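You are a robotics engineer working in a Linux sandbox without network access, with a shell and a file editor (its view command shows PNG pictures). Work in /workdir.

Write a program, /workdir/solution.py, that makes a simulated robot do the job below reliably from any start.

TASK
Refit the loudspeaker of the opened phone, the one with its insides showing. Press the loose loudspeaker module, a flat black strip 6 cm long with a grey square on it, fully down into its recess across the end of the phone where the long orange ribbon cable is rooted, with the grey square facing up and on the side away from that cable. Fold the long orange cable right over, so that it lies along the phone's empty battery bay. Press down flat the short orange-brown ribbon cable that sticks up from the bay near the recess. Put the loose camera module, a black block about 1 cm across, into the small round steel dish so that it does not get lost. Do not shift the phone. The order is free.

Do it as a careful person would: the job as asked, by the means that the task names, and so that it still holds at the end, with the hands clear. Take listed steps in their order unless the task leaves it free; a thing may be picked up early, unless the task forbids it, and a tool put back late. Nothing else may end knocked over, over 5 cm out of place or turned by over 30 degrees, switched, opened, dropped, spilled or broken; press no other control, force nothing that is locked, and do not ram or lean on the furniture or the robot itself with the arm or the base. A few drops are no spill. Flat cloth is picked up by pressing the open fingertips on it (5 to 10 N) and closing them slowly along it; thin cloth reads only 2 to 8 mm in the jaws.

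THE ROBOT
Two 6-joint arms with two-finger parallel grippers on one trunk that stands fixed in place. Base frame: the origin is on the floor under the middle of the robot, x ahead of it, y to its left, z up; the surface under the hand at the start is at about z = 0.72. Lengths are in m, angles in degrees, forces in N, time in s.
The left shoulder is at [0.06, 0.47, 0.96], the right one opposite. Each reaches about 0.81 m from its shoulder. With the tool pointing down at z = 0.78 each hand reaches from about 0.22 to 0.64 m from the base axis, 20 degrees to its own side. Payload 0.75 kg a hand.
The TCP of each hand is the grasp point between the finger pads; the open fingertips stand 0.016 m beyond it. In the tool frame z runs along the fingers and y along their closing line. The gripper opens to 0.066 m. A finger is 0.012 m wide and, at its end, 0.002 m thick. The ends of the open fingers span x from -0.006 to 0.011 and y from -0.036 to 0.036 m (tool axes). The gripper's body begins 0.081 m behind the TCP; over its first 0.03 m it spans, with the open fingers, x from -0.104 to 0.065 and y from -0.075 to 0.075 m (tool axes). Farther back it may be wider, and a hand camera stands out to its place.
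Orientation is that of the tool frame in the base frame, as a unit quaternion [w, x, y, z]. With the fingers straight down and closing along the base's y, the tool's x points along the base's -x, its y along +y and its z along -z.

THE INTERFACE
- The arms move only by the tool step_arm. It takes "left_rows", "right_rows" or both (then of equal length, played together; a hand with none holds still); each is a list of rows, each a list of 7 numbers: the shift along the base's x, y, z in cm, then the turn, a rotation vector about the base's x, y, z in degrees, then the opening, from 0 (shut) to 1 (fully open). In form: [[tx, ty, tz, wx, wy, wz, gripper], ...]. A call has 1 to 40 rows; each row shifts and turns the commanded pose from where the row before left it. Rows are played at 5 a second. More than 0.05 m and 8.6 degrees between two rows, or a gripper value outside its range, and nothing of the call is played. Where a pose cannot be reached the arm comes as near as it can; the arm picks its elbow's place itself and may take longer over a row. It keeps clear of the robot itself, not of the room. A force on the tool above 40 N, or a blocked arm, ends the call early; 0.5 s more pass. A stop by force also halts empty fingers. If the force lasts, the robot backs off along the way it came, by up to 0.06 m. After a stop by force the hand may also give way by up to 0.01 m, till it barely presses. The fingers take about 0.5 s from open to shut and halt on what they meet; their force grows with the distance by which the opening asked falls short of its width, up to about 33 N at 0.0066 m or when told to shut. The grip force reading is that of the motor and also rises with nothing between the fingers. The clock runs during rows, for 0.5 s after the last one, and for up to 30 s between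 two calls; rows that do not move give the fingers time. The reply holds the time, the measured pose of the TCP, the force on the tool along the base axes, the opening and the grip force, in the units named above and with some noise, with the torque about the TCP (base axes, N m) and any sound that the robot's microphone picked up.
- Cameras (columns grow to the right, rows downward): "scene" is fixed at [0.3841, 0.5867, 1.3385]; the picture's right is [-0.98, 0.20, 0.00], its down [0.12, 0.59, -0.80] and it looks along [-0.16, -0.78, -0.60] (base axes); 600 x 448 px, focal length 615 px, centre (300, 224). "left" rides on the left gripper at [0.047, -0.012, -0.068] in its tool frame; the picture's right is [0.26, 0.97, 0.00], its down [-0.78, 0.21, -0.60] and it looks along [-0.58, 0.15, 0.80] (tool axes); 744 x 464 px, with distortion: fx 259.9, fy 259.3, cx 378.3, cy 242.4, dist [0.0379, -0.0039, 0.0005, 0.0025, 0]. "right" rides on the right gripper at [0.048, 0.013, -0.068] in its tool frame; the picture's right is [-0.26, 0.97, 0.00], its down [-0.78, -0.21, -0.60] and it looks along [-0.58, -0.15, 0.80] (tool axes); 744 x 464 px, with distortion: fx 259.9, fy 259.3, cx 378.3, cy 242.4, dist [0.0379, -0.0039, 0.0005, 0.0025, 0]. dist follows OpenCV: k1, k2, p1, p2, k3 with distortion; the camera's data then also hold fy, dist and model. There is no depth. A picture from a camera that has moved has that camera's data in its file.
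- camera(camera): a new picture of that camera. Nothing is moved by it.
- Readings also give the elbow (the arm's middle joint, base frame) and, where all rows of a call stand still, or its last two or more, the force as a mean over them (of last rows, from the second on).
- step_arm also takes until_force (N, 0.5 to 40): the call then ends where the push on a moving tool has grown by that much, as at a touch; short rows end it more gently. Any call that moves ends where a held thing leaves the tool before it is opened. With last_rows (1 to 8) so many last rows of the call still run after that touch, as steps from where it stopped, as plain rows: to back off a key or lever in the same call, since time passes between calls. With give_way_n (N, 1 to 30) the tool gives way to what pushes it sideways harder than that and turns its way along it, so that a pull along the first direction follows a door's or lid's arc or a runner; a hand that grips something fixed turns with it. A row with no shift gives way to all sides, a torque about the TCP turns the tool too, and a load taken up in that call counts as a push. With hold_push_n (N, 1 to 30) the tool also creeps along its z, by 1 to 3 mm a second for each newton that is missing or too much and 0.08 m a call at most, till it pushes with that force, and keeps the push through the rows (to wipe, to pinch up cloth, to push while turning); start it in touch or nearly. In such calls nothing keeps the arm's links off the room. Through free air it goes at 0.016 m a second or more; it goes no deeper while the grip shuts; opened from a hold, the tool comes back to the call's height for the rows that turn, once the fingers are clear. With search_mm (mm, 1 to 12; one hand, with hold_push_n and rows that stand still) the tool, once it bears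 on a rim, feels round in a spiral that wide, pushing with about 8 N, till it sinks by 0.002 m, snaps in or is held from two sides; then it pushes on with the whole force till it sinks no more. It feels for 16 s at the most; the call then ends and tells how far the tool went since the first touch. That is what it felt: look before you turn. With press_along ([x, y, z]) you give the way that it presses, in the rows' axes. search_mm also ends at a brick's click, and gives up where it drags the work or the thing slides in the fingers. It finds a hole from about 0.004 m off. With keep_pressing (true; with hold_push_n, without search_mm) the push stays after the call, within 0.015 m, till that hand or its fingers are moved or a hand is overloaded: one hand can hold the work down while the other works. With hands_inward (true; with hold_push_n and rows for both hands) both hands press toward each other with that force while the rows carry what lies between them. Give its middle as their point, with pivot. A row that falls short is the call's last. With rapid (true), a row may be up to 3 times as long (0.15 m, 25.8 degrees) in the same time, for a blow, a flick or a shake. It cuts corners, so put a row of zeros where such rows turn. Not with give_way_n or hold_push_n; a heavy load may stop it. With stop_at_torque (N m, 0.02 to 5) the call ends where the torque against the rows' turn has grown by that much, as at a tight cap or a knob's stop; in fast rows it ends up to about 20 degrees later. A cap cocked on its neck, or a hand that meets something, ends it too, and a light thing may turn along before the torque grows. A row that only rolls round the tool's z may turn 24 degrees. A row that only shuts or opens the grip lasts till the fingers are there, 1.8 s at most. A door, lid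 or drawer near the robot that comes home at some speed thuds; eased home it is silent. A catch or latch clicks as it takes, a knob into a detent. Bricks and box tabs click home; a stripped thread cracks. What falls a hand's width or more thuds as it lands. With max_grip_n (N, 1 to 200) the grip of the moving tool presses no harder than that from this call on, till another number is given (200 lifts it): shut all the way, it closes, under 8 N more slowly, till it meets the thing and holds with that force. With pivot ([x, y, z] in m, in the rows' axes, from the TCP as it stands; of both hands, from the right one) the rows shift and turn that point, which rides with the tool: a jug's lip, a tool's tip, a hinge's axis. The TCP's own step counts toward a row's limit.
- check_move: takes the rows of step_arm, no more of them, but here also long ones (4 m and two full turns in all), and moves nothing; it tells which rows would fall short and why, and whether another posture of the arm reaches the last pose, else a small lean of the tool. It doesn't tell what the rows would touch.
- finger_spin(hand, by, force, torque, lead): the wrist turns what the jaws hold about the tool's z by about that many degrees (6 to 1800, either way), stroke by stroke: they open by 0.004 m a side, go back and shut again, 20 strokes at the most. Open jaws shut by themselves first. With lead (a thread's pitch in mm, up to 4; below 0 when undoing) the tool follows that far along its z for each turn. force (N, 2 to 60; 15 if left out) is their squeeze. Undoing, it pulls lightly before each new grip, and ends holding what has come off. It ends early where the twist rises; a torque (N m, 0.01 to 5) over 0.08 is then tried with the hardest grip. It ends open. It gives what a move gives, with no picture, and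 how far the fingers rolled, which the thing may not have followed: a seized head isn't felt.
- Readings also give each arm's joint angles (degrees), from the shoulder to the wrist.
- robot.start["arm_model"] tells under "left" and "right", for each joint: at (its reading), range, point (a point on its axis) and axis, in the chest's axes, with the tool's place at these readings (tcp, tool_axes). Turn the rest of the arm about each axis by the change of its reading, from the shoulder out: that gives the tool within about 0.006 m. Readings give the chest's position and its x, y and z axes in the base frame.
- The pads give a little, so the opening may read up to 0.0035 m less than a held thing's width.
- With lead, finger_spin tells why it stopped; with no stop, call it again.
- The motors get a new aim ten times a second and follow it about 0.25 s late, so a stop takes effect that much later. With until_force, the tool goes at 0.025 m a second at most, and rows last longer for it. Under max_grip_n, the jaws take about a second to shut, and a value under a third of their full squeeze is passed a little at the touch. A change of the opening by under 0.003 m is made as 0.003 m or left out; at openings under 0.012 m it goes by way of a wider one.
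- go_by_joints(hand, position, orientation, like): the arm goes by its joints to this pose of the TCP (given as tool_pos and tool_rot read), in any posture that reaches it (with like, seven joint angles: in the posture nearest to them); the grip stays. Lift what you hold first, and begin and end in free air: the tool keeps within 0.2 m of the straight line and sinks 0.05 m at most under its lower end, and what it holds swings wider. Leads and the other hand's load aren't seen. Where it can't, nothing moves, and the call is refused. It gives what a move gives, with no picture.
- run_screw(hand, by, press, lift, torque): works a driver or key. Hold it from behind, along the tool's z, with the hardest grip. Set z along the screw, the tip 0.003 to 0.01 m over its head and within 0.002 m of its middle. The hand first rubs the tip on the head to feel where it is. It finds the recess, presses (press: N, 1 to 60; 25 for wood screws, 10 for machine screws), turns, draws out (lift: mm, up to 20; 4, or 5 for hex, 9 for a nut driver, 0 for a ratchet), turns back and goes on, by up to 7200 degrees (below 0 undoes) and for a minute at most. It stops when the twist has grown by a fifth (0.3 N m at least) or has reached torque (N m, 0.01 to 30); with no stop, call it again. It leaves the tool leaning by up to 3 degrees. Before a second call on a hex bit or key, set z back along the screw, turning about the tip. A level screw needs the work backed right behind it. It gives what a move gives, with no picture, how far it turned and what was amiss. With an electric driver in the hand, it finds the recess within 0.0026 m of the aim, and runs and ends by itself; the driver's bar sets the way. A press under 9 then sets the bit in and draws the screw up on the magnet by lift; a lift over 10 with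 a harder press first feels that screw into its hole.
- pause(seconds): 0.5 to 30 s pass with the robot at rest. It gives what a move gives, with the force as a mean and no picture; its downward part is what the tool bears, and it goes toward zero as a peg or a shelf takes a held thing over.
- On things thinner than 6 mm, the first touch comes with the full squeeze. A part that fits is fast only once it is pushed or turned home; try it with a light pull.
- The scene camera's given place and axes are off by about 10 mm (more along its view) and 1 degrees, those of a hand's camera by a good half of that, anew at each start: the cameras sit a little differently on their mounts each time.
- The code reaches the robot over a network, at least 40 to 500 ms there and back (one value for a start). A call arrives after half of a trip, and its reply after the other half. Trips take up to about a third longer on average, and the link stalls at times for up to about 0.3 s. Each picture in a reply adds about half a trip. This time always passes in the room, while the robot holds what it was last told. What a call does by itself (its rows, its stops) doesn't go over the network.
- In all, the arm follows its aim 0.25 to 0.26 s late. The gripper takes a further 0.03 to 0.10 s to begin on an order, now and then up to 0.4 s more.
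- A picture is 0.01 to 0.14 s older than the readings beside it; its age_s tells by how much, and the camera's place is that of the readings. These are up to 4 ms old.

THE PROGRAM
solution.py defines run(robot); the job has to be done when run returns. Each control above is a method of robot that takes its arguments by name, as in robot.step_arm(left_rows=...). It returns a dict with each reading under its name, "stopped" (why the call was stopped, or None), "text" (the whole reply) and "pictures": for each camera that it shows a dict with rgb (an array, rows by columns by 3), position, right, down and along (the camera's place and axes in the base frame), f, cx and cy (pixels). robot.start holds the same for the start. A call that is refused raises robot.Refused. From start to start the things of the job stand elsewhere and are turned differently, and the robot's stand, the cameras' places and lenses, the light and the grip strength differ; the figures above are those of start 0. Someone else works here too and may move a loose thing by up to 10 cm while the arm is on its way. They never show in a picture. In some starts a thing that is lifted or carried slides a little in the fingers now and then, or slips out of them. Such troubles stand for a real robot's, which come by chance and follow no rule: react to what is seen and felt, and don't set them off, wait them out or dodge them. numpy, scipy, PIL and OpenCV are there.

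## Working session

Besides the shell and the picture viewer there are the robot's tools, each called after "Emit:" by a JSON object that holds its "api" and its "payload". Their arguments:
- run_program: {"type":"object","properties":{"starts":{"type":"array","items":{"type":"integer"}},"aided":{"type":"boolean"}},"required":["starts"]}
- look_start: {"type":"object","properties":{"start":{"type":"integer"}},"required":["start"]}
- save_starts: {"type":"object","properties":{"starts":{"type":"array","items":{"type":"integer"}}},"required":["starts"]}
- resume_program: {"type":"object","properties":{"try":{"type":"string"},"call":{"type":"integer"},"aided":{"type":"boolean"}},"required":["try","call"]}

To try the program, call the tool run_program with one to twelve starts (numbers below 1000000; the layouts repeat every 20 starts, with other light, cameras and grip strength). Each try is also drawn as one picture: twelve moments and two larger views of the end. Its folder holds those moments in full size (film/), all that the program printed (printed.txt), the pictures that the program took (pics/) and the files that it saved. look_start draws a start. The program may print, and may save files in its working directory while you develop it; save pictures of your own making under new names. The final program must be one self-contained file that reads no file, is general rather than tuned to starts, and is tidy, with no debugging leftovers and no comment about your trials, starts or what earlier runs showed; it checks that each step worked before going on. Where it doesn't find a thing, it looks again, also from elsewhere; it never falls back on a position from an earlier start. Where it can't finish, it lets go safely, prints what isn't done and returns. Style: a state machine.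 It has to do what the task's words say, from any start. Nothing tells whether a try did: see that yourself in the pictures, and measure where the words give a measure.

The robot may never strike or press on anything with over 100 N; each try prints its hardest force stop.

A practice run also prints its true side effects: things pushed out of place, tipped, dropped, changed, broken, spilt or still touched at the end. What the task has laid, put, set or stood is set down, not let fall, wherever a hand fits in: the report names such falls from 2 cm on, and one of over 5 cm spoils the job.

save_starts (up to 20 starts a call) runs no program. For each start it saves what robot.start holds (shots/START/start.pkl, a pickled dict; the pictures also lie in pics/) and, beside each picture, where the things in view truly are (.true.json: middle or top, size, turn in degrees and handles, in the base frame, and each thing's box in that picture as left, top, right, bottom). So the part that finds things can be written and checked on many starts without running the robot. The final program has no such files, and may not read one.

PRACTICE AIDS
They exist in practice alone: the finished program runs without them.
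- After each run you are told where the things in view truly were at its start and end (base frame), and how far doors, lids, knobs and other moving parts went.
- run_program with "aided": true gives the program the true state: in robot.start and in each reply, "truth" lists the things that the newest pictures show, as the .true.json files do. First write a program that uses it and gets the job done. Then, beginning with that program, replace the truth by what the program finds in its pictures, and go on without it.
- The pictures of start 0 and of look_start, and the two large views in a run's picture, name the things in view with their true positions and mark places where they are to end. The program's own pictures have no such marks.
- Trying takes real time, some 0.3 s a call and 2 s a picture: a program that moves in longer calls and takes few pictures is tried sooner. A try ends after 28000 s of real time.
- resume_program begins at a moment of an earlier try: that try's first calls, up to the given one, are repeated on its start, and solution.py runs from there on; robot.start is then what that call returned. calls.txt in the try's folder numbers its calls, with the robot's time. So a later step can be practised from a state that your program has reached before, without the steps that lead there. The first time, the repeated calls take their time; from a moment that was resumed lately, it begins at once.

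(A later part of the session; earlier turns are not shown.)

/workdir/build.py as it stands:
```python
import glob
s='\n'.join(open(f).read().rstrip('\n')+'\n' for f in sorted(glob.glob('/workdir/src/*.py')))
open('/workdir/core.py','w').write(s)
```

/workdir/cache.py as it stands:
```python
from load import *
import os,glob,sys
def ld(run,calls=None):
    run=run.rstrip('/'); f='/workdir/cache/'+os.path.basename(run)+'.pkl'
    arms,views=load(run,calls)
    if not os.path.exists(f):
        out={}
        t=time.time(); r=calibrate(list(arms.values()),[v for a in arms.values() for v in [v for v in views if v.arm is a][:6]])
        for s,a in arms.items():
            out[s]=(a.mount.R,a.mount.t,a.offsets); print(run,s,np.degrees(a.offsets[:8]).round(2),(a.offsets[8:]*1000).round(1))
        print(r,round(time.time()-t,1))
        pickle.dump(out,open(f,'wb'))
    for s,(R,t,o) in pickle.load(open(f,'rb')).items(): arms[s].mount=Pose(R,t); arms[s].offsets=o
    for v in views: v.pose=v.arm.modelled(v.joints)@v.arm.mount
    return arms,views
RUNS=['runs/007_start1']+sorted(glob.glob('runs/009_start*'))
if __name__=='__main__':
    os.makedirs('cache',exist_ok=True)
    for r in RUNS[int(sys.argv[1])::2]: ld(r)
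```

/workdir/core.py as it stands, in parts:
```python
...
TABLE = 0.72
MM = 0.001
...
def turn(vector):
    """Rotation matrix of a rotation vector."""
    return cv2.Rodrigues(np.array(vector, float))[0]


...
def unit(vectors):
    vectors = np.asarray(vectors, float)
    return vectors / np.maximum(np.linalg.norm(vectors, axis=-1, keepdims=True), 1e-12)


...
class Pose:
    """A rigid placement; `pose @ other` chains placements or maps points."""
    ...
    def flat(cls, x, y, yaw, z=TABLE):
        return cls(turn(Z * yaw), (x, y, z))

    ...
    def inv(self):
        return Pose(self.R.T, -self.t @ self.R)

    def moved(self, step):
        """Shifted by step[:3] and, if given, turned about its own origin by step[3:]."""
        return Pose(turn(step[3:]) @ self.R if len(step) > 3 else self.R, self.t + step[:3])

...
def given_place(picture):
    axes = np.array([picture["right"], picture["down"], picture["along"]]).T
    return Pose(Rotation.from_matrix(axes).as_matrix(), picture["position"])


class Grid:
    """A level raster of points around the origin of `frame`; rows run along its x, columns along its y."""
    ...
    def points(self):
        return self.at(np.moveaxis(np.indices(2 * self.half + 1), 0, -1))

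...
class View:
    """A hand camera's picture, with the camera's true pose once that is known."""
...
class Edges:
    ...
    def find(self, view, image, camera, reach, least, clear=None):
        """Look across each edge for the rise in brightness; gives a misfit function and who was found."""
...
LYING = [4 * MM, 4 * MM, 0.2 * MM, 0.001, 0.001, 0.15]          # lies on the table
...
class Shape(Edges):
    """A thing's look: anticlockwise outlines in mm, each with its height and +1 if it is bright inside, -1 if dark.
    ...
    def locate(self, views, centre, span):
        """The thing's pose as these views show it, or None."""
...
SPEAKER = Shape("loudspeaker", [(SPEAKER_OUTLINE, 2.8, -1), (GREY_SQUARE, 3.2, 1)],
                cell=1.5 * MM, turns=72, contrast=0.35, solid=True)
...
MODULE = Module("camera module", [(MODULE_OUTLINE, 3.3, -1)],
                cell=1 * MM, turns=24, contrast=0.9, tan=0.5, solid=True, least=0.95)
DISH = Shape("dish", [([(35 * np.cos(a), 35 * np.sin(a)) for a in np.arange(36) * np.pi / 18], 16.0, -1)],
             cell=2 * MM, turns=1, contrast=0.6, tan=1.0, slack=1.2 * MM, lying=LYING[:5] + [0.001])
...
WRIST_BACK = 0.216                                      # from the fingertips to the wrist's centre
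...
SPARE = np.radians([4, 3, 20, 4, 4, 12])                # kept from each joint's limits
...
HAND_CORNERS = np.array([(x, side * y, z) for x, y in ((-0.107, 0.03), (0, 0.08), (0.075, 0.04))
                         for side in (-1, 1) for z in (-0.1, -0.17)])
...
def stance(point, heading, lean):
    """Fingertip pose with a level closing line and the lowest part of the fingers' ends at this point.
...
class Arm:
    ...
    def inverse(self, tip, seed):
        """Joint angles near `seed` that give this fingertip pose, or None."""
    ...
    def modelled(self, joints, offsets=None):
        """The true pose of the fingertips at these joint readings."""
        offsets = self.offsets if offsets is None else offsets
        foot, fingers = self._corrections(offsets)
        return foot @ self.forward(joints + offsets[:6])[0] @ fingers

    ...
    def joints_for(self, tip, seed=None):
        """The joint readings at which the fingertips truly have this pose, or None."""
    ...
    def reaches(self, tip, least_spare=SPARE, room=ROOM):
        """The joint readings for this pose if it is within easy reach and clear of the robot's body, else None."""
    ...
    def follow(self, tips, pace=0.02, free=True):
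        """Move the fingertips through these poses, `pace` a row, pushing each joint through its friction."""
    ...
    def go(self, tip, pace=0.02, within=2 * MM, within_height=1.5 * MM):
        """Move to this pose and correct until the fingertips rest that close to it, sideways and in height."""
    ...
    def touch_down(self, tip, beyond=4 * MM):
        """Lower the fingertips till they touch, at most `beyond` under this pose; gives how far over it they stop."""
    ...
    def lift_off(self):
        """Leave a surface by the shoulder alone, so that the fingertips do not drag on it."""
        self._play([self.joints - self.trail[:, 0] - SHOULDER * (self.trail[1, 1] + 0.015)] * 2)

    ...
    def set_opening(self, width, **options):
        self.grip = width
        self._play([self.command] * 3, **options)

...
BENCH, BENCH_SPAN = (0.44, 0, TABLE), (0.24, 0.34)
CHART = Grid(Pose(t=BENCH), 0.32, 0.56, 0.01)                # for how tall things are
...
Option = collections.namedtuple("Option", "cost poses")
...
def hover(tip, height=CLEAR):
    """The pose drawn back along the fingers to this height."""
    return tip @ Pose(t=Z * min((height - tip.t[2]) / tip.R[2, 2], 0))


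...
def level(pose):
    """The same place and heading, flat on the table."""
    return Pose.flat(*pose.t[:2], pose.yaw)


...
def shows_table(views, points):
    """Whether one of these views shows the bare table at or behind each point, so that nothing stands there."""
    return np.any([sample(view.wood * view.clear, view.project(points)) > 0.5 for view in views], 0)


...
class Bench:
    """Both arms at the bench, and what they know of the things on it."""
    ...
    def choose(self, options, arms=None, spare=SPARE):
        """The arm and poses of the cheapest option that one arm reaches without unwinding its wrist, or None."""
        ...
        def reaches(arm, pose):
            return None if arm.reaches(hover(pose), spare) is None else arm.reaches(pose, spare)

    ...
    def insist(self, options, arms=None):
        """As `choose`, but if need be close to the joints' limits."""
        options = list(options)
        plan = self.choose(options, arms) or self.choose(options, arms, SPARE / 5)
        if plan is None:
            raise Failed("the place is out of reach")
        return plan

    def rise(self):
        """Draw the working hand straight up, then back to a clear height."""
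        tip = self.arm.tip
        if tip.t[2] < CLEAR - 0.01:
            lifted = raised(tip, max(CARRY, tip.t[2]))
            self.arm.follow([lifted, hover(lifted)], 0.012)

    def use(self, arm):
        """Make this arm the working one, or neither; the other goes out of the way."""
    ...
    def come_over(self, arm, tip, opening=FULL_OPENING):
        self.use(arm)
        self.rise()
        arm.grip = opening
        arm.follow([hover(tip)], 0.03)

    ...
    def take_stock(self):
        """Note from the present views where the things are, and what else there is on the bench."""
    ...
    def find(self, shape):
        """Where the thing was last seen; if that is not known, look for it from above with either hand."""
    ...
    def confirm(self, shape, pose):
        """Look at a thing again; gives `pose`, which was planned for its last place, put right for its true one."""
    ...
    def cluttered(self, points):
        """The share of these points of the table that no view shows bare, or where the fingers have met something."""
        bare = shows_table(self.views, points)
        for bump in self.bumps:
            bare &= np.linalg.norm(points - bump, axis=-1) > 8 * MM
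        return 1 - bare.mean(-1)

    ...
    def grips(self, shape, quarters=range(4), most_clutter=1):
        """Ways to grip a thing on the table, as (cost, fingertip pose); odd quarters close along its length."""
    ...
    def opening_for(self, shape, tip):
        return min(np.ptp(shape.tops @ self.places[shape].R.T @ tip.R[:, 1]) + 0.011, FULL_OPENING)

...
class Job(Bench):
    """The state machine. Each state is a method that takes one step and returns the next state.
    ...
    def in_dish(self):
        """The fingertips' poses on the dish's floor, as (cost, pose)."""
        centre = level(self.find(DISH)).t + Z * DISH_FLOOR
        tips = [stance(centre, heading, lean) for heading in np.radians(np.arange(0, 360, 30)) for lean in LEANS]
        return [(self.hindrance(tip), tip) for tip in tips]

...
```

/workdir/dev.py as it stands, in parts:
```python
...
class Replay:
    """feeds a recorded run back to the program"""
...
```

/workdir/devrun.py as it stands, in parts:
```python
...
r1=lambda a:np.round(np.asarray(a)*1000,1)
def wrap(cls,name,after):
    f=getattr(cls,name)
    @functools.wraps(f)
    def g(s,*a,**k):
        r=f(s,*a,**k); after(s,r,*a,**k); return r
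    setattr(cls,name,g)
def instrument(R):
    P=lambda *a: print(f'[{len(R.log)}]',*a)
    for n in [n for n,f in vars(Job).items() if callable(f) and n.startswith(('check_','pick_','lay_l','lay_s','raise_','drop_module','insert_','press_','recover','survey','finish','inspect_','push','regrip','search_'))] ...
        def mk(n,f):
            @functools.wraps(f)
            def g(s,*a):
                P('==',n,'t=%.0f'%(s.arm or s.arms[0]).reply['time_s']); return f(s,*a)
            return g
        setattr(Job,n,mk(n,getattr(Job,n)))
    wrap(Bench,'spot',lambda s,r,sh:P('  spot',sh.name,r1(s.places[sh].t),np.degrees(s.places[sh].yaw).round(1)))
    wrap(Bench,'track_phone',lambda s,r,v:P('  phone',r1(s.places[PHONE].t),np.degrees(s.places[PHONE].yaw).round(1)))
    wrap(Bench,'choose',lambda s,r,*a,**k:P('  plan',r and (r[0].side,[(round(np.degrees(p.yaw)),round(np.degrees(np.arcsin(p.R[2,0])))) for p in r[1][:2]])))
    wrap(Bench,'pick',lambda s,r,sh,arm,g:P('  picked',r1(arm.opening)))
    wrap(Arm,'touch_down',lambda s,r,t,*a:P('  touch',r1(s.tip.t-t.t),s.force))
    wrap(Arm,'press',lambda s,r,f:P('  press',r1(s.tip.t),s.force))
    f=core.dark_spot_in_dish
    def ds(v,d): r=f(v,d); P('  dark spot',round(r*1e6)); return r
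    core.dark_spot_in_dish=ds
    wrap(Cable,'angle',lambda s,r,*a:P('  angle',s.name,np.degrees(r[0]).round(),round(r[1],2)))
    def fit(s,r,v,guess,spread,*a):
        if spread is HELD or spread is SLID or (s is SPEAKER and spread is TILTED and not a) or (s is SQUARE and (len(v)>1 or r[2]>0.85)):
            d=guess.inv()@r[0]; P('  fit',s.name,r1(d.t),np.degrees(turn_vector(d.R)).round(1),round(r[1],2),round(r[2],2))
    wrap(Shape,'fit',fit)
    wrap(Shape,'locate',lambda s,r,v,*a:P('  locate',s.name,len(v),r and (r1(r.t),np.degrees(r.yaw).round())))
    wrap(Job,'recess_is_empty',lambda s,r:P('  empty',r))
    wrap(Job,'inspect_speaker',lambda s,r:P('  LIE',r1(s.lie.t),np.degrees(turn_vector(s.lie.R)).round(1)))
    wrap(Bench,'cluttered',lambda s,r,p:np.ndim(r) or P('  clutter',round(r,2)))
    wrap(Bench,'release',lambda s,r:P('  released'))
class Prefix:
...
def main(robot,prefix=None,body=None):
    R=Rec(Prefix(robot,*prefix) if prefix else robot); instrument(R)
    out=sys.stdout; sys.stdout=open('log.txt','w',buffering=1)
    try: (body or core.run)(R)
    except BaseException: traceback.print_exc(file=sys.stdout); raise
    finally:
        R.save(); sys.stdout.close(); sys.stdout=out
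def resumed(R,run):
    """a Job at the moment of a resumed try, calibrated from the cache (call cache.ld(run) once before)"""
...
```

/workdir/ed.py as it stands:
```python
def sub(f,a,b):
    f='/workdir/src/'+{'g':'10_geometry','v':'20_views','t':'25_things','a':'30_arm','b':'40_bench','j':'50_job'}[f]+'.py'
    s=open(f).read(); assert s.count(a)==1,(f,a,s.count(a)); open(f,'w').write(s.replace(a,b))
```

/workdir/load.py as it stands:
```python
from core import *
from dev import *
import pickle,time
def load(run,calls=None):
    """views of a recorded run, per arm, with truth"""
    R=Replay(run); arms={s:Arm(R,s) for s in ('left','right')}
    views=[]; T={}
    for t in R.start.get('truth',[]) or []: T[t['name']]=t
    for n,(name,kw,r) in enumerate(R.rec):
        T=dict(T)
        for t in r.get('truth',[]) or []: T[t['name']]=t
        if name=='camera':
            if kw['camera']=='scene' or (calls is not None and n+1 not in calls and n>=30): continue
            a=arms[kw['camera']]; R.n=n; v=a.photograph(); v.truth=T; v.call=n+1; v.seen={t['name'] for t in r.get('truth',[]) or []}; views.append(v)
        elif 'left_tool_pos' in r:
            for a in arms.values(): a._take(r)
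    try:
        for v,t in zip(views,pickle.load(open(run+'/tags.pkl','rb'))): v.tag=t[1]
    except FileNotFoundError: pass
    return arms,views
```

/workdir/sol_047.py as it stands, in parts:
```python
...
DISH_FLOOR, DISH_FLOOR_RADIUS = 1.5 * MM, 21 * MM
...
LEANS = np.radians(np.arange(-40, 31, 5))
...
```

```bash
cd /workdir && cat > reach1.py <<'E'
from cache import *
import json,core
from PIL import Image
arms,views=ld('runs/049_start119')
R=Replay('runs/049_start119'); J=Job(R); J.arms=list(arms.values()); J.views=views[:12]; J.take_stock()
print({k.name:(v.t.round(3),round(np.degrees(v.yaw))) for k,v in J.places.items()})
def view_of(path,arm,seed):
    d=json.load(open(path+'.json')); d['rgb']=np.array(Image.open(path+'.png').convert('RGB'))
    tip=given_place(d)@arm.given_mount.inv(); j=arm.inverse(tip,arm.joints_for(tip)); v=View(d,arm,j); v.opening=0.066; v.pose=arm.modelled(j)@arm.mount; return v
look=[view_of(f'runs/048_start119/pics/{n}_left',arms['left'],None) for n in (265,267,269)]
J.views=look
sp=SPEAKER.locate(look,BENCH,BENCH_SPAN); print(sp.t,np.degrees(sp.yaw)); J.places[SPEAKER]=sp
for a in J.arms: print(a.side,a.shoulder,np.degrees(a.limits).round().tolist(), np.degrees(a.offsets[:8]).round(1))
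for cost,g in J.grips(SPEAKER):
    out=[]
    for a in J.arms:
        for p in (g,hover(g)):
            q=a.joints_for(p); out.append('%.3f %s'%(np.linalg.norm(p@(-Z*WRIST_BACK)-a.shoulder),'ok' if a.reaches(p,SPARE/5) is not None else '--'))
    if any('ok' in o for o in out): print(round(np.degrees(g.yaw)),round(np.degrees(np.arcsin(g.R[2,0]))),round(cost,2),out)
shape=SPEAKER
radius = np.hypot(*shape.tops[:, :2].T).max() + 0.018
around = radius / 5 * np.array([(x, y, 0) for x in range(-5, 6) for y in range(-5, 6) if np.hypot(x, y) <= 5])
spots = Grid(Pose(t=BENCH), 0.12, 0.22, 0.02).points()
print(radius); print((J.cluttered(spots.reshape(-1,3)[:,None]+around).reshape(spots.shape[:2])*100).round().astype(int))
E
python3 reach1.py
```

```text
runs/049_start119 left [-0.08  0.3  -0.28 -0.12  0.19  4.32  0.01 -0.09] [ 1.4 -1.9 -1.5 -0.1 -1.1 -2.6]
runs/049_start119 right [ 0.28  0.94  0.06 -0.52 -2.05 -1.52  0.22 -0.68] [-1.4  1.9  1.6  0.9 -0.1  0. ]
None 16.5
{'phone': (array([ 0.396, -0.126,  0.719]), -2), 'loudspeaker': (array([ 0.54 , -0.049,  0.72 ]), 0), 'camera module': (array([ 0.525, -0.016,  0.72 ]), -98), 'dish': (array([ 0.549, -0.11 ,  0.721]), 0)}
[ 0.60033649 -0.03620392  0.71971212] 1.9387511964318624
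left [0.06   0.4701 0.96  ] [[-175.0, 175.0], [-104.0, 70.0], [2.0, 178.0], [-175.0, 175.0], [-105.0, 126.0], [-175.0, 175.0]] [-0.1  0.3 -0.3 -0.1  0.2  4.3  0.  -0.1]
right [ 0.06   -0.4699  0.96  ] [[-175.0, 175.0], [-104.0, 70.0], [2.0, 178.0], [-175.0, 175.0], [-105.0, 126.0], [-175.0, 175.0]] [ 0.3  0.9  0.1 -0.5 -2.1 -1.5  0.2 -0.7]
2 25 0.34 ['0.683 --', '0.652 --', '0.626 --', '0.589 ok']
2 30 0.42 ['0.673 --', '0.634 --', '0.615 --', '0.568 ok']
92 -40 2.28 ['0.656 --', '0.599 ok', '0.784 --', '0.857 --']
-178 -40 1.5 ['0.656 --', '0.600 ok', '0.595 --', '0.526 ok']
-178 -35 1.32 ['0.664 --', '0.616 --', '0.604 --', '0.546 ok']
-178 -30 1.15 ['0.673 --', '0.634 --', '0.615 --', '0.568 ok']
-178 -25 0.97 ['0.683 --', '0.652 --', '0.626 --', '0.589 ok']
-88 -40 2.21 ['0.844 --', '0.924 --', '0.625 --', '0.585 ok']
-88 -35 1.9 ['0.832 --', '0.899 --', '0.631 --', '0.596 ok']
0.04916296257877917
[[16 10  7  2  1  1  1  1  1  1  1  1  0  0  0  0  2  4  4  9 23 36 51]
 [ 1  1  1  6 12 17 21 21 21 20 16 11  6  1  0  1  5  4  5 14 21 28 44]
 [ 0  0  4 14 25 35 43 43 42 42 33 23 12  4  0  6  9  7  6 12 19 20 35]
 [ 2  1  7 22 36 52 64 67 67 65 52 37 21  7  4  9 10 10  9 14 10 11 25]
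 [12 11 15 26 40 57 74 77 78 78 60 43 26 11  7 10 11  9  6  6  6  9 20]
 [30 27 25 26 33 48 62 64 65 65 52 37 22 11  7  7  9  9  6  5  7 10 16]
 [48 44 33 28 22 30 38 40 42 43 35 25 14  6  6  6  6  9  9 17 21 21 20]
 [59 56 37 23 14 12 16 17 20 21 17 12  6  4  5  4  5 11 19 32 41 37 26]
 [54 49 35 19  6  2  1  1  1  1  1  1  4  7 11 12  7 15 30 47 58 53 41]
 [37 35 25 20 15 16 15  7  1  0  0  0  9 19 19 19 16 25 40 60 75 69 54]
 [20 16 16 19 27 33 31 20  7  0  0  1 11 19 17 17 23 32 49 73 88 79 63]
 [ 4  4 12 26 42 49 43 30 14  2  1  1 11 19 17 19 27 36 53 77 94 84 74]
 [ 0  1 11 30 47 51 48 33 21  7  5  4  6 12 15 15 22 36 56 80 95 94 86]]
```

```bash
cd /workdir && cat >> reach1.py <<'E'
a=arms['right']
for h,l in ((2,20),(2,25),(2,30),(2,35),(2,40),(2,45),(2,50),(-178,-40),(-88,-40),(-88,-45),(-88,-50),(92,30),(92,40),(92,50),(40,30),(40,20),(40,10)):
    p=stance(sp.t*(1,1,0)+Z*TABLE,np.radians(h),np.radians(l)); q=a.joints_for(p)
    print(h,l,round(np.linalg.norm(p@(-Z*WRIST_BACK)-a.shoulder),3),None if q is None else np.degrees(q).round(1),((p@HAND_CORNERS)[:,2].min()-TABLE).round(3))
print(R.start['arm_model']['right'])
E
python3 reach1.py | tail -18
```

```text
2 20 0.639 None 0.06
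2 25 0.626 None 0.048
2 30 0.615 None 0.036
2 35 0.604 [  45.4   77.8   24.9  -28.5   55.9 -122.3] 0.024
2 40 0.594 [  46.4   73.8   35.4  -37.6   48.6 -112.9] 0.012
2 45 0.586 [  47.3   72.    41.6  -47.8   44.2 -102.7] -0.0
2 50 0.58 [ 48.2  71.4  45.9 -58.8  42.  -91.9] -0.013
-178 -40 0.594 [ 45.9  75.2  31.2 -35.8  50.5  64.3] 0.032
-88 -40 0.626 None 0.032
-88 -45 0.621 None 0.022
-88 -50 0.618 None 0.012
92 30 0.638 None 0.036
92 40 0.626 None 0.012
92 50 0.618 None -0.013
40 30 0.591 [ 38.   69.8  39.4   2.2  42.5 178.9] 0.036
40 20 0.624 None 0.06
40 10 0.658 None 0.081
{'at': [22.25, 9.35, 0.0, 91.22, 0.12, 80.1, 22.1], 'range': [[-175.0, 175.0], [-104.0, 70.0], [0.0, 0.0], [2.0, 178.0], [-175.0, 175.0], [-105.0, 126.0], [-175.0, 175.0]], 'point': [[0.06, -0.47, -0.048], [0.06, -0.47, 0.0], [0.06, -0.47, 0.0], [0.1595, -0.4293, 0.2863], [0.3414, -0.3548, 0.2497], [0.4324, -0.3176, 0.2313], [0.4312, -0.3179, 0.1266]], 'axis': [[0.0, 0.0, 1.0], [-0.3787, 0.9255, 0.0], [0.0, 0.0, 0.0], [-0.3787, 0.9255, 0.0], [0.9098, 0.3723, -0.1834], [-0.3783, 0.9257, 0.002], [-0.0116, -0.0026, -0.9999]], 'slides': [False, False, False, False, False, False, False], 'tcp': [0.4302, -0.3181, 0.0316], 'tool_axes': [[-0.9999, -0.0014, 0.0108], [-0.0015, 1.0, -0.0025], [-0.0108, -0.0026, -0.9999]]}
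```

```bash
cd /workdir
cat > reach2.py <<'E'
from cache import *
arms,views=ld('runs/049_start119')
R=Replay('runs/049_start119'); J=Job(R); J.arms=list(arms.values())
for a in J.arms: a.offsets=np.zeros(14)
L=[((.437,0),(.45,-.117),(.536,-.136)),((.437,.05),(.446,.028),(.472,-.133)),((.487,.1),(.472,-.075),(.568,-.048)),((.537,-.05),(.522,-.015),(.549,-.111)),
((.437,.05),(.499,.002),(.471,-.061)),((.487,.05),(.427,.03),(.546,-.02)),((.537,.1),(.556,.136),(.544,-.03)),((.487,-.05),(.532,-.003),(.523,-.245)),
((.437,.15),(.432,.029),(.505,.014)),((.437,.05),(.498,.033),(.518,-.062)),((.437,.05),(.481,-.086),(.532,.048)),((.487,.05),(.415,.019),(.524,-.124)),
((.437,.15),(.37,.223),(.512,.058)),((.487,.15),(.505,.085),(.546,.026)),((.487,0),(.463,.077),(.527,-.136)),((.487,0),(.473,.073),(.589,-.099)),
((.437,.1),(.405,.081),(.466,-.075)),((.437,.05),(.471,-.078),(.556,-.092)),((.437,-.05),(.47,.001),(.54,-.061)),((.487,.05),(.544,.063),(.57,-.016))]
rng=np.random.default_rng(0)
def ok(tips):
    return any(a.reaches(t,SPARE/5) is not None and a.reaches(hover(t),SPARE/5) is not None for t in tips for a in J.arms)
Rs=lambda p:np.hypot(p[0]-.06,.47-abs(p[1]))
if __name__=='__main__':
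  for k,name in enumerate(('speaker','module','dish')):
    bad=[];n=0
    for lay in L:
        for _ in range(40):
            a=rng.uniform(0,2*np.pi); p=np.add(lay[k],rng.uniform(.05,.1)*np.array([np.cos(a),np.sin(a)])); n+=1
            if Rs(p)<0.62: continue
            yaw=[rng.normal()*.04,rng.uniform(0,6.3),0][k]
            heads=yaw+np.arange(4)*np.pi/2 if k<2 else np.radians(np.arange(0,360,30))
            if not ok([stance((*p,TABLE+(k==2)*DISH_FLOOR),h,l) for l in LEANS[[0,-1,1,-2,2,-3]] for h in heads]): bad.append((Rs(p),np.hypot(*p)))
    bad=np.array(bad)
    print(name,len(bad)/n,'Rs pct',np.percentile(bad[:,0],[0,10,25,50,75,90,100]).round(3),' with r<=.64: %.3f, r<=.62: %.3f'%((bad[:,1]<=.64).sum()/n,(bad[:,1]<=.62).sum()/n))
E
time python3 reach2.py
```

```text
speaker 0.03875 Rs pct [0.666 0.67  0.673 0.683 0.691 0.706 0.719]  with r<=.64: 0.039, r<=.62: 0.037
module 0.02125 Rs pct [0.674 0.677 0.681 0.697 0.709 0.716 0.724]  with r<=.64: 0.020, r<=.62: 0.019
dish 0.06625 Rs pct [0.708 0.71  0.715 0.723 0.73  0.742 0.754]  with r<=.64: 0.044, r<=.62: 0.022
real	0m23.045s
user	0m22.569s
sys	0m0.424s
```

```bash
cd /workdir && python3 - <<'E'
from ed import sub
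sub('b','''def awkward(lean):''','''def stances(point):
    """Fingertip poses at this point, from all sides."""
    return [stance(point, heading, lean)
            for heading in np.radians(np.arange(0, 360, 30)) for lean in (*LEANS, FARTHEST_LEAN)]


def awkward(lean):''')
sub('b','''LEANS = np.radians(np.arange(-40, 31, 5))
''','''LEANS = np.radians(np.arange(-40, 31, 5))
FARTHEST_LEAN = np.radians(35)  # the hand clears the table at this lean only with the fingertips a little above it
DRAG = 0.045                # how far a thing is drawn along the table in one go
''')
sub('b','''    def hindrance(self, tip):''','''    def crowding(self, shape, spots):
        """How cluttered the room is that a thing and the fingers around it would need at each of these spots."""
        radius = np.hypot(*shape.tops[:, :2].T).max() + 0.018
        around = radius / 5 * np.array([(x, y, 0) for x in range(-5, 6) for y in range(-5, 6) if np.hypot(x, y) <= 5])
        return self.cluttered(spots[:, None] + around)

    def hindrance(self, tip):''')
sub('b','''        radius = np.hypot(*shape.tops[:, :2].T).max() + 0.018
        around = radius / 5 * np.array([(x, y, 0) for x in range(-5, 6) for y in range(-5, 6) if np.hypot(x, y) <= 5])
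        spots = Grid(Pose(t=BENCH), 0.12, 0.22, 0.02).points().reshape(-1, 3)
        moves = [(20 * clutter, Pose.flat(*spot[:2], goal.yaw if shape is SPEAKER else place.yaw))
                 for spot, clutter in zip(spots, self.cluttered(spots[:, None] + around)) if clutter < 0.05]
''','''        if self.choose(Option(cost, [grasp]) for cost, grasp in grips) is None:
            return self.drag(shape)
        spots = Grid(Pose(t=BENCH), 0.12, 0.22, 0.02).points().reshape(-1, 3)
        moves = [(20 * clutter, Pose.flat(*spot[:2], goal.yaw if shape is SPEAKER else place.yaw))
                 for spot, clutter in zip(spots, self.crowding(shape, spots)) if clutter < 0.05]
''')
sub('b','''        self.places[shape] = drop @ self.held
''','''        self.places[shape] = drop @ self.held

    def drag(self, shape):
        """Draw a thing that no grip reaches toward the arm, with the shut fingers pressed on its top."""
        place, end = level(self.places[shape]), max(shape.tops[:, 0].max() - 6 * MM, 0)
        tops = place @ [(x, 0, shape.height) for x in {-end, 0, end}]
        arm, (tip,) = self.insist(Option(self.hindrance(tip), [tip]) for top in tops for tip in stances(top))
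        inward, swerves = unit((arm.rest.t - place.t) * (1, 1, 0)), np.radians(np.arange(-60, 61, 15))
        shifts = DRAG * np.array([turn(Z * swerve) @ inward for swerve in swerves])
        shift = shifts[(self.crowding(shape, place.t + shifts) + 0.05 * swerves ** 2).argmin()]
        self.come_over(arm, tip, self.opening_for(shape, tip))
        tip = self.close_in(shape, tip)
        arm.set_opening(0)
        arm.go(tip.moved(Z * 8 * MM), 0.008, 0.7 * MM)
        arm.touch_down(tip)
        arm.follow([tip.moved(share * shift - Z * 0.01) for share in (0.1, 1)], 4 * MM, free=False)
        arm.lift_off()
        self.rise()
        self.places[shape] = place.moved(shift)
''')
sub('b','''    def pick(self, shape, arm, grasp):
        """Grip a thing that lies on the table, and lift it a little."""
        self.come_over(arm, grasp, self.opening_for(shape, grasp))
        grasp = self.confirm(shape, grasp)
        arm.go(hover(grasp, TABLE + 0.03), 0.015, 2 * MM)
        grasp = self.confirm(shape, grasp)
''','''    def close_in(self, shape, arm, tip):
        """Bring the open fingers close over a thing; gives their planned pose on it, put right by two looks."""
        self.come_over(arm, tip, self.opening_for(shape, tip))
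        tip = self.confirm(shape, tip)
        arm.go(hover(tip, TABLE + 0.03), 0.015, 2 * MM)
        return self.confirm(shape, tip)

    def pick(self, shape, arm, grasp):
        """Grip a thing that lies on the table, and lift it a little."""
        grasp = self.close_in(shape, arm, grasp)
''')
sub('b','''        self.come_over(arm, tip, self.opening_for(shape, tip))
        tip = self.close_in(shape, tip)
''','''        tip = self.close_in(shape, arm, tip)
''')
sub('j','''        """The fingertips' poses on the dish's floor, as (cost, pose)."""
        centre = level(self.find(DISH)).t + Z * DISH_FLOOR
        tips = [stance(centre, heading, lean) for heading in np.radians(np.arange(0, 360, 30)) for lean in LEANS]
        return [(self.hindrance(tip), tip) for tip in tips]
''','''        """The fingertips' poses in the dish, as (cost, pose): on its floor or, if it is far, low over its near side."""
        ways = []
        for tip in stances(level(self.find(DISH)).t + Z * DISH_FLOOR):
            for short in (0, 14 * MM, 22 * MM) if abs(tip.R[2, 0]) > 0.4 else (0,):
                pose = tip.moved(short * (0.6 * Z - unit(tip.R[:, 2] * (1, 1, 0))))
                ways.append((self.hindrance(pose) + 200 * short, pose))
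        return ways
''')
E
python3 build.py && awk 'length>120' core.py
cat > reach3.py <<'E'
from reach2 import *
J.views=views[:12]; J.skyline=np.full(CHART.points().shape[:2],TABLE,np.float32)
def ok(tips,sp):
    return any(a.reaches(t,sp) is not None and a.reaches(hover(t),sp) is not None for t in tips for a in J.arms)
for y in (-0.03,-0.1):
  for name in ('speaker','module','dish'):
    lim={}
    for sp in (SPARE,SPARE/5):
      for back in (0,1):
        lo,hi=0.55,0.72
        for _ in range(7):
            x=(lo+hi)/2
            if name=='dish': J.places[DISH]=Pose.flat(x,y,0); tips=[t for c,t in J.in_dish()]
            elif name=='module': tips=stances((x,y,TABLE+.0033))
            else: tips=stances((x-.0238,y,TABLE+.003))
            tips=[t for t in tips if t.R[0,2]>0.1 and t.R[1,2]>=-.01 and (back or t.R[2,0]>0)]
            if ok(tips,sp): lo=x
            else: hi=x
        lim[(sp is SPARE,back)]=round(Rs((lo,y)),3)
    print(y,name,lim)
E
python3 reach3.py
```

```text
-0.03 speaker {(True, 0): np.float64(0.701), (True, 1): np.float64(0.719), (False, 0): np.float64(0.708), (False, 1): np.float64(0.727)}
-0.03 module {(True, 0): np.float64(0.683), (True, 1): np.float64(0.7), (False, 0): np.float64(0.69), (False, 1): np.float64(0.708)}
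-0.03 dish {(True, 0): np.float64(0.716), (True, 1): np.float64(0.728), (False, 0): np.float64(0.728), (False, 1): np.float64(0.736)}
-0.1 speaker {(True, 0): np.float64(0.692), (True, 1): np.float64(0.722), (False, 0): np.float64(0.698), (False, 1): np.float64(0.73)}
-0.1 module {(True, 0): np.float64(0.672), (True, 1): np.float64(0.703), (False, 0): np.float64(0.678), (False, 1): np.float64(0.711)}
-0.1 dish {(True, 0): np.float64(0.702), (True, 1): np.float64(0.729), (False, 0): np.float64(0.709), (False, 1): np.float64(0.737)}
```

```bash
cd /workdir && python3 - <<'E'
from ed import sub
sub('b','for heading in np.radians(np.arange(0, 360, 30)) for lean in (*LEANS, FARTHEST_LEAN)]','for heading in np.radians(np.arange(0, 360, 15)) for lean in (*LEANS, FARTHEST_LEAN)]')
E
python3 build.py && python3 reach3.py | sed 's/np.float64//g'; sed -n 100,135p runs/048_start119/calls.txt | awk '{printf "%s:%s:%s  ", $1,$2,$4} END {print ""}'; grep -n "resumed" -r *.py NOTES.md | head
```

```text
-0.03 speaker {(True, 0): (0.701), (True, 1): (0.72), (False, 0): (0.709), (False, 1): (0.728)}
-0.03 module {(True, 0): (0.683), (True, 1): (0.701), (False, 0): (0.691), (False, 1): (0.709)}
-0.03 dish {(True, 0): (0.716), (True, 1): (0.728), (False, 0): (0.728), (False, 1): (0.736)}
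-0.1 speaker {(True, 0): (0.702), (True, 1): (0.722), (False, 0): (0.709), (False, 1): (0.73)}
-0.1 module {(True, 0): (0.682), (True, 1): (0.703), (False, 0): (0.688), (False, 1): (0.711)}
-0.1 dish {(True, 0): (0.718), (True, 1): (0.729), (False, 0): (0.724), (False, 1): (0.737)}
100:182.1:step_arm  101:183.1:step_arm  102:184.9:step_arm  103:186.8:step_arm  104:189.6:step_arm  105:189.7:camera  106:191.4:step_arm  107:193.1:step_arm  108:194.7:step_arm  109:196.9:step_arm  110:200.5:step_arm  111:209.2:step_arm  112:210.1:step_arm  113:210.2:camera  114:212.6:step_arm  115:212.7:camera  116:215.8:step_arm  117:224.6:step_arm  118:226.5:step_arm  119:226.6:camera  120:229.6:step_arm  121:230.9:step_arm  122:231.0:camera  123:234.9:step_arm  124:243.5:step_arm  125:248.3:step_arm  126:248.3:camera  127:250.6:step_arm  128:250.6:camera  129:253.5:step_arm  130:253.6:camera  131:256.7:step_arm  132:264.5:step_arm  133:265.3:go_by_joints  134:267.8:step_arm  135:274.6:step_arm  
devrun.py:59:def resumed(R,run):
devrun.py:60:    """a Job at the moment of a resumed try, calibrated from the cache (call cache.ld(run) once before)"""
exp.py:14:        J=devrun.resumed(R,run); J.part=J.check_speaker
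t41.py:7:def resumed_views(run,base,calls):
t41.py:18:    ph,V=resumed_views('025_start43','023_start43',{40,93,121,126,127,128})
t43.py:14:    ph,V=resumed_views(run,'023_start43',{c for g,_ in gs for c in g})
t44.py:2:ph,V=resumed_views('033_start43','023_start43',{43,45,47,49,51})
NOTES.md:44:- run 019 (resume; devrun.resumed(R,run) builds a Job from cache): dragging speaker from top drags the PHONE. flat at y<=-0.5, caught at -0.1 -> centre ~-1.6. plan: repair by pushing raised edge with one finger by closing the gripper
```

```bash
cd /workdir && cat > exp_far.py <<'E'
import sys; sys.path.insert(0,'/workdir')
import devrun
from core import *
def body(R):
    J=devrun.resumed(R,'049_start119'); J.done=set()
    J.run()
def run(robot):
    devrun.main(robot,body=body)
E
python3 - <<'E'
s=open('/workdir/devrun.py').read()
s=s.replace("    wrap(Bench,'release',","    wrap(Bench,'drag',lambda s,r,sh:P('  dragged to',r1(s.places[sh].t)))\n    wrap(Bench,'release',")
open('/workdir/devrun.py','w').write(s)
E
cp exp_far.py solution.py
```

```text
(no output)
```

Emit:
{"api": "resume_program", "payload": {"try": "048_start119", "call": 132, "aided": true}}

```text
start 119: the program ran to its end; ended at 679 s after 199 calls; force stops 0; side effects: none; picture: runs/050_start119/film.png
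truly, at the start (base frame, m): old loudspeaker module middle [0.537, -0.05, 0.722], turned -90.0 degrees; phone speaker seat top [0.392, -0.128, 0.722], turned -92.0 degrees; wide orange flat cable middle [0.425, -0.125, 0.742], turned to 60.0 degrees (shut 0.0, open 180.0); short brown flat cable middle [0.371, -0.102, 0.738], turned to 52.0 degrees (shut 0.0, open 100.0); front camera module middle [0.522, -0.015, 0.722], turned -98.0 degrees; steel screw dish middle [0.549, -0.111, 0.728], turned 103.0 degrees; perforated tweezer leaf middle [0.391, 0.107, 0.726], turned to 1.7 degrees (shut 0.0, open 2.0); precision screwdriver middle [0.438, 0.094, 0.726], turned -37.0 degrees; fine tweezers middle [0.393, 0.075, 0.724], turned 1.0 degrees; fine tweezer leaf middle [0.385, 0.068, 0.724], turned to 8.2 degrees (shut 0.0, open 8.0); perforated tweezers middle [0.383, 0.112, 0.723], turned 147.0 degrees; ribbed pry tool middle [0.401, 0.135, 0.724], turned 171.0 degrees; swivel cap middle [0.485, 0.059, 0.728], turned to 0.0 degrees (shut 0.0, open 360.0); sim eject pin middle [0.467, 0.106, 0.72], turned -90.0 degrees; navy tin lid middle [0.499, 0.183, 0.736], turned -90.0 degrees; old blue toothbrush middle [0.397, 0.204, 0.727], turned -90.0 degrees
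truly, at the end (base frame, m): old loudspeaker module middle [0.392, -0.128, 0.724], turned -92.0 degrees; phone speaker seat top [0.392, -0.128, 0.722], turned -92.0 degrees; wide orange flat cable middle [0.421, -0.099, 0.727], turned to 180.0 degrees (shut 0.0, open 180.0); short brown flat cable middle [0.371, -0.094, 0.723], turned to -0.0 degrees (shut 0.0, open 100.0); front camera module middle [0.555, -0.107, 0.726], turned -89.0 degrees; steel screw dish middle [0.553, -0.111, 0.728], turned 104.0 degrees; screen cleaner spray trigger middle [0.509, 0.375, 0.9], turned to -0.0 degrees (shut 0.0, open 20.0); screen cleaner spray middle [0.54, 0.375, 0.832], turned 0.0 degrees; ports drawer middle [0.599, -0.433, 0.839], slid to 0.0 (shut 0.0, open 0.105); old blue toothbrush middle [0.397, 0.204, 0.727], turned -90.0 degrees; old phone battery middle [0.458, -0.216, 0.722], turned -136.0 degrees; old phone battery pull tab middle [0.486, -0.244, 0.722], turned to -9.0 degrees (shut -9.0, open 180.0); brackets drawer middle [0.599, -0.433, 0.788], slid to 0.0 (shut 0.0, open 0.105); ribbed pry tool middle [0.401, 0.135, 0.724], turned 171.0 degrees; black pry card middle [0.489, 0.183, 0.72], turned -90.0 degrees; old phone battery lead middle [0.48, -0.165, 0.723], turned to -0.1 degrees (shut -10.0, open 170.0)
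truly, parts that move: wide orange flat cable turns from 0 (shut) to 180 (open) degrees: 60 at the start, 60 to 180 on the way, 180 at the end; short brown flat cable turns from 0 (shut) to 100 (open) degrees: 52 at the start, -0 to 52 on the way, -0 at the end; perforated tweezer leaf turns from 0 (shut) to 2 (open) degrees: 1.7 at the start, 1.7 to 1.7 on the way, 1.7 at the end; fine tweezer leaf turns from 0 (shut) to 8 (open) degrees: 8.2 at the start, 8.2 to 8.2 on the way, 8.2 at the end; swivel cap turns from 0 (shut) to 360 (open) degrees: 0 at the start, 0 to 0 on the way, 0 at the end; screen cleaner spray trigger turns from 0 (shut) to 20 (open) degrees: -0 at the start, -0 to -0 on the way, -0 at the end; wide cable plug turns from -25 (shut) to 1 (open) degrees: -11 at the start, -15.5 to -3.3 on the way, -3.3 at the end; ports drawer slides from 0 (shut) to 105 (open) mm: 0 at the start, 0 to 0 on the way, 0 at the end
```

```bash
cd /workdir && cp sol_047.py solution.py && grep -n "" runs/050_start119/log.txt | awk -F: '/== pick_speaker/ && !s {s=1} s' | cut -c1-170 | head -75
```

```text
24:[44] == pick_speaker t=356
25:[44]   clutter 0.0
26:[44]   clutter 0.0
27:[44]   plan None
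28:[51]   locate loudspeaker 3 (array([601.5, -37.1, 719.8]), np.float64(2.0))
29:[51]   clutter 0.0
30:[51]   clutter 0.0
31:[51]   plan None
32:[51]   clutter 0.0
33:[51]   clutter 0.0
34:[51]   clutter 0.0
35:[51]   clutter 0.0
36:[51]   plan None
37:[51]   plan ('right', [(60, 30)])
38:[54]   spot loudspeaker [601.5 -37.7 719.6] 1.9
39:[57]   spot loudspeaker [601.6 -38.  719.2] 1.9
40:   [call 67 truth] spk=(0.599, -0.037, 0.722, -88.0, 0)
41:[68]   touch [-0.2  0.6 -0.2] [14.6  9.3  7.3]
42:   [call 69 truth] spk=(0.567, -0.028, 0.722, -86.0, 1)
43:   [call 70 truth] spk=(0.566, -0.028, 0.722, -87.0, 0)
44:[71]   dragged to [557.3 -28.9 720. ]
45:[71] == check_speaker t=412
46:[71] == pick_speaker t=412
47:[71]   clutter 0.17
48:[71]   clutter 0.17
49:[71]   plan None
50:[78]   locate loudspeaker 3 (array([569.3, -27.3, 719.7]), np.float64(4.0))
51:[78]   clutter 0.0
52:[78]   clutter 0.0
53:[78]   plan None
54:[78]   clutter 0.0
55:[78]   clutter 0.0
56:[78]   clutter 0.0
57:[78]   clutter 0.0
58:[78]   plan None
59:[78]   plan ('right', [(60, 25)])
60:[81]   spot loudspeaker [569.5 -27.6 719.8] 3.6
61:[83]   spot loudspeaker [569.5 -27.9 719.3] 3.5
62:[87]   touch [0.5 1.2 0.1] [-21.5 -16.2   8.6]
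63:   [call 88 truth] spk=(0.533, -0.032, 0.722, -85.0, 1)
64:   [call 89 truth] spk=(0.532, -0.032, 0.722, -85.0, 0)
65:[90]   dragged to [524.9 -34.6 720. ]
66:[90] == check_speaker t=470
67:[90] == pick_speaker t=470
68:[90]   clutter 0.33
69:[90]   clutter 0.33
70:[90]   plan None
71:[97]   locate loudspeaker 3 (array([535.6, -32.1, 719.9]), np.float64(5.0))
72:[97]   clutter 0.0
73:[97]   clutter 0.0
74:[97]   plan None
75:[97]   clutter 0.0
76:[97]   clutter 0.0
77:[97]   clutter 0.0
78:[97]   clutter 0.0
79:[97]   plan ('right', [(5, 25)])
80:[97]   plan ('right', [(5, 25), (-2, 25)])
81:[99]   spot loudspeaker [535.2 -32.3 719.9] 4.6
82:[101]   spot loudspeaker [535.2 -32.6 719.4] 4.5
83:[106]   touch [ 0.5 -0.4 -0.2] [0.8 0.9 7.3]
84:   [call 108 truth] spk=(0.53, -0.036, 0.736, -86.0, 1)
85:[108]   picked 19.8
86:   [call 109 truth] spk=(0.478, -0.097, 0.745, -91.0, 1)
87:   [call 110 truth] spk=(0.478, -0.101, 0.73, -92.0, 0)
88:   [call 111 truth] spk=(0.476, -0.1, 0.724, -92.0, 0)
89:   [call 112 truth] spk=(0.476, -0.1, 0.722, -92.0, 0)
90:[113]   released
91:[113] == check_speaker t=518
92:[113] == pick_speaker t=518
93:[113]   clutter 0.0
94:[113]   clutter 0.0
95:[113]   plan ('right', [(88, 5), (88, 5)])
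96:[116]   spot loudspeaker [479.8 -99.7 719.7] -1.5
97:[119]   spot loudspeaker [479.9 -99.8 719.4] -1.4
98:   [call 121 truth] mod=(0.554, -0.107, 0.726, -89.0, 0) dish=(0.552, -0.111, 0.728, 104.0, 0)
```

```bash
cd /workdir
python3 - <<'E'
from ed import sub
sub('b','''        """The share of these points of the table that no view shows bare, or where the fingers have met something."""
        bare = shows_table(self.views, points)
        for bump in self.bumps:
            bare &= np.linalg.norm(points - bump, axis=-1) > 8 * MM
''','''        """The share of these points of the table that are not known to be bare and open from above."""
        bare = shows_table(self.views, points)
        for bump in self.bumps:
            bare &= np.linalg.norm(points - bump, axis=-1) > 8 * MM
        if self.places[DISH]:
            bare &= np.linalg.norm(points - self.places[DISH].t, axis=-1) > DISH_RADIUS
''')
sub('t','''DISH = Shape("dish", [([(35 * np.cos(a), 35 * np.sin(a)) for a in np.arange(36) * np.pi / 18], 16.0, -1)],
             cell=2 * MM, turns=1, contrast=0.6, tan=1.0, slack=1.2 * MM, lying=LYING[:5] + [0.001])
DISH_FLOOR, DISH_FLOOR_RADIUS = 1.5 * MM, 21 * MM
''','''DISH_RADIUS, DISH_FLOOR, DISH_FLOOR_RADIUS = 35 * MM, 1.5 * MM, 21 * MM
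DISH_OUTLINE = [DISH_RADIUS / MM * turn(Z * k * np.pi / 18)[:2, 0] for k in range(36)]
DISH = Shape("dish", [(DISH_OUTLINE, 16.0, -1)],
             cell=2 * MM, turns=1, contrast=0.6, tan=1.0, slack=1.2 * MM, lying=LYING[:5] + [0.001])
''')
sub('t','Grid(dish.moved(Z * (DISH_FLOOR + 2 * MM)), 0.035, 0.035, 0.5 * MM)','Grid(dish.moved(Z * (DISH_FLOOR + 2 * MM)), DISH_RADIUS, DISH_RADIUS, 0.5 * MM)')
E
python3 build.py && awk 'length>120' core.py
cat > exp_far2.py <<'E'
import sys; sys.path.insert(0,'/workdir')
import devrun
from core import *
Rs=lambda a,p:np.hypot(*(p-a.shoulder)[:2])
def body(R):
    J=Job(R); state=J.next_part
    J.parts_all=J.parts
    while not {J.check_long_cable,J.check_short_cable}<=J.done:
        state=state()
        if state==J.check_module: break
    mod,dish=level(J.places[MODULE]),level(J.places[DISH])
    arm=min(J.arms,key=lambda a:Rs(a,dish.t))
    if np.hypot(mod.t[0]-.522,mod.t[1]+.015)<.015:
        arm=J.arms[1]; shift=np.array([.066,0.003,0]); top=mod.t+Z*MODULE.height
        _,(tip,_)=J.insist((Option(J.hindrance(t),[t,t.moved(shift)]) for t in stances(top)),[arm])
        tip=J.close_in(MODULE,arm,tip); arm.set_opening(0); arm.go(tip.moved(Z*8*MM),.008,.7*MM); arm.touch_down(tip)
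        arm.follow([tip.moved(s*shift-Z*.008) for s in (.1,.7)]+[tip.moved(shift-Z*.002)],4*MM,free=False); arm.lift_off(); J.rise()
    else:
        out=unit((dish.t-arm.shoulder)*(1,1,0)); goal=.712 if dish.t[0]>.56 else .724
        a=dish.t-out*.05+Z*.012; b=dish.t+out*(goal-Rs(arm,dish.t)-.036)+Z*.012
        h=np.arctan2(out[1],out[0])
        _,(p,q)=J.insist((Option(abs(d)-l,[stance(x,h+d,l) for x in (a,b)]) for d in (.25,-.25,.3,-.3) for l in (.45,.52,.6)),[arm])
        J.come_over(arm,p,0); arm.go(p,.01); arm.follow([q],4*MM); arm.follow([p],.01); J.rise()
    print('SETUP DONE'); J.use(None); J.done={J.survey}; J.run()
def run(robot):
    devrun.main(robot,body=body)
E
cp exp_far2.py solution.py
```

```text
(no output)
```

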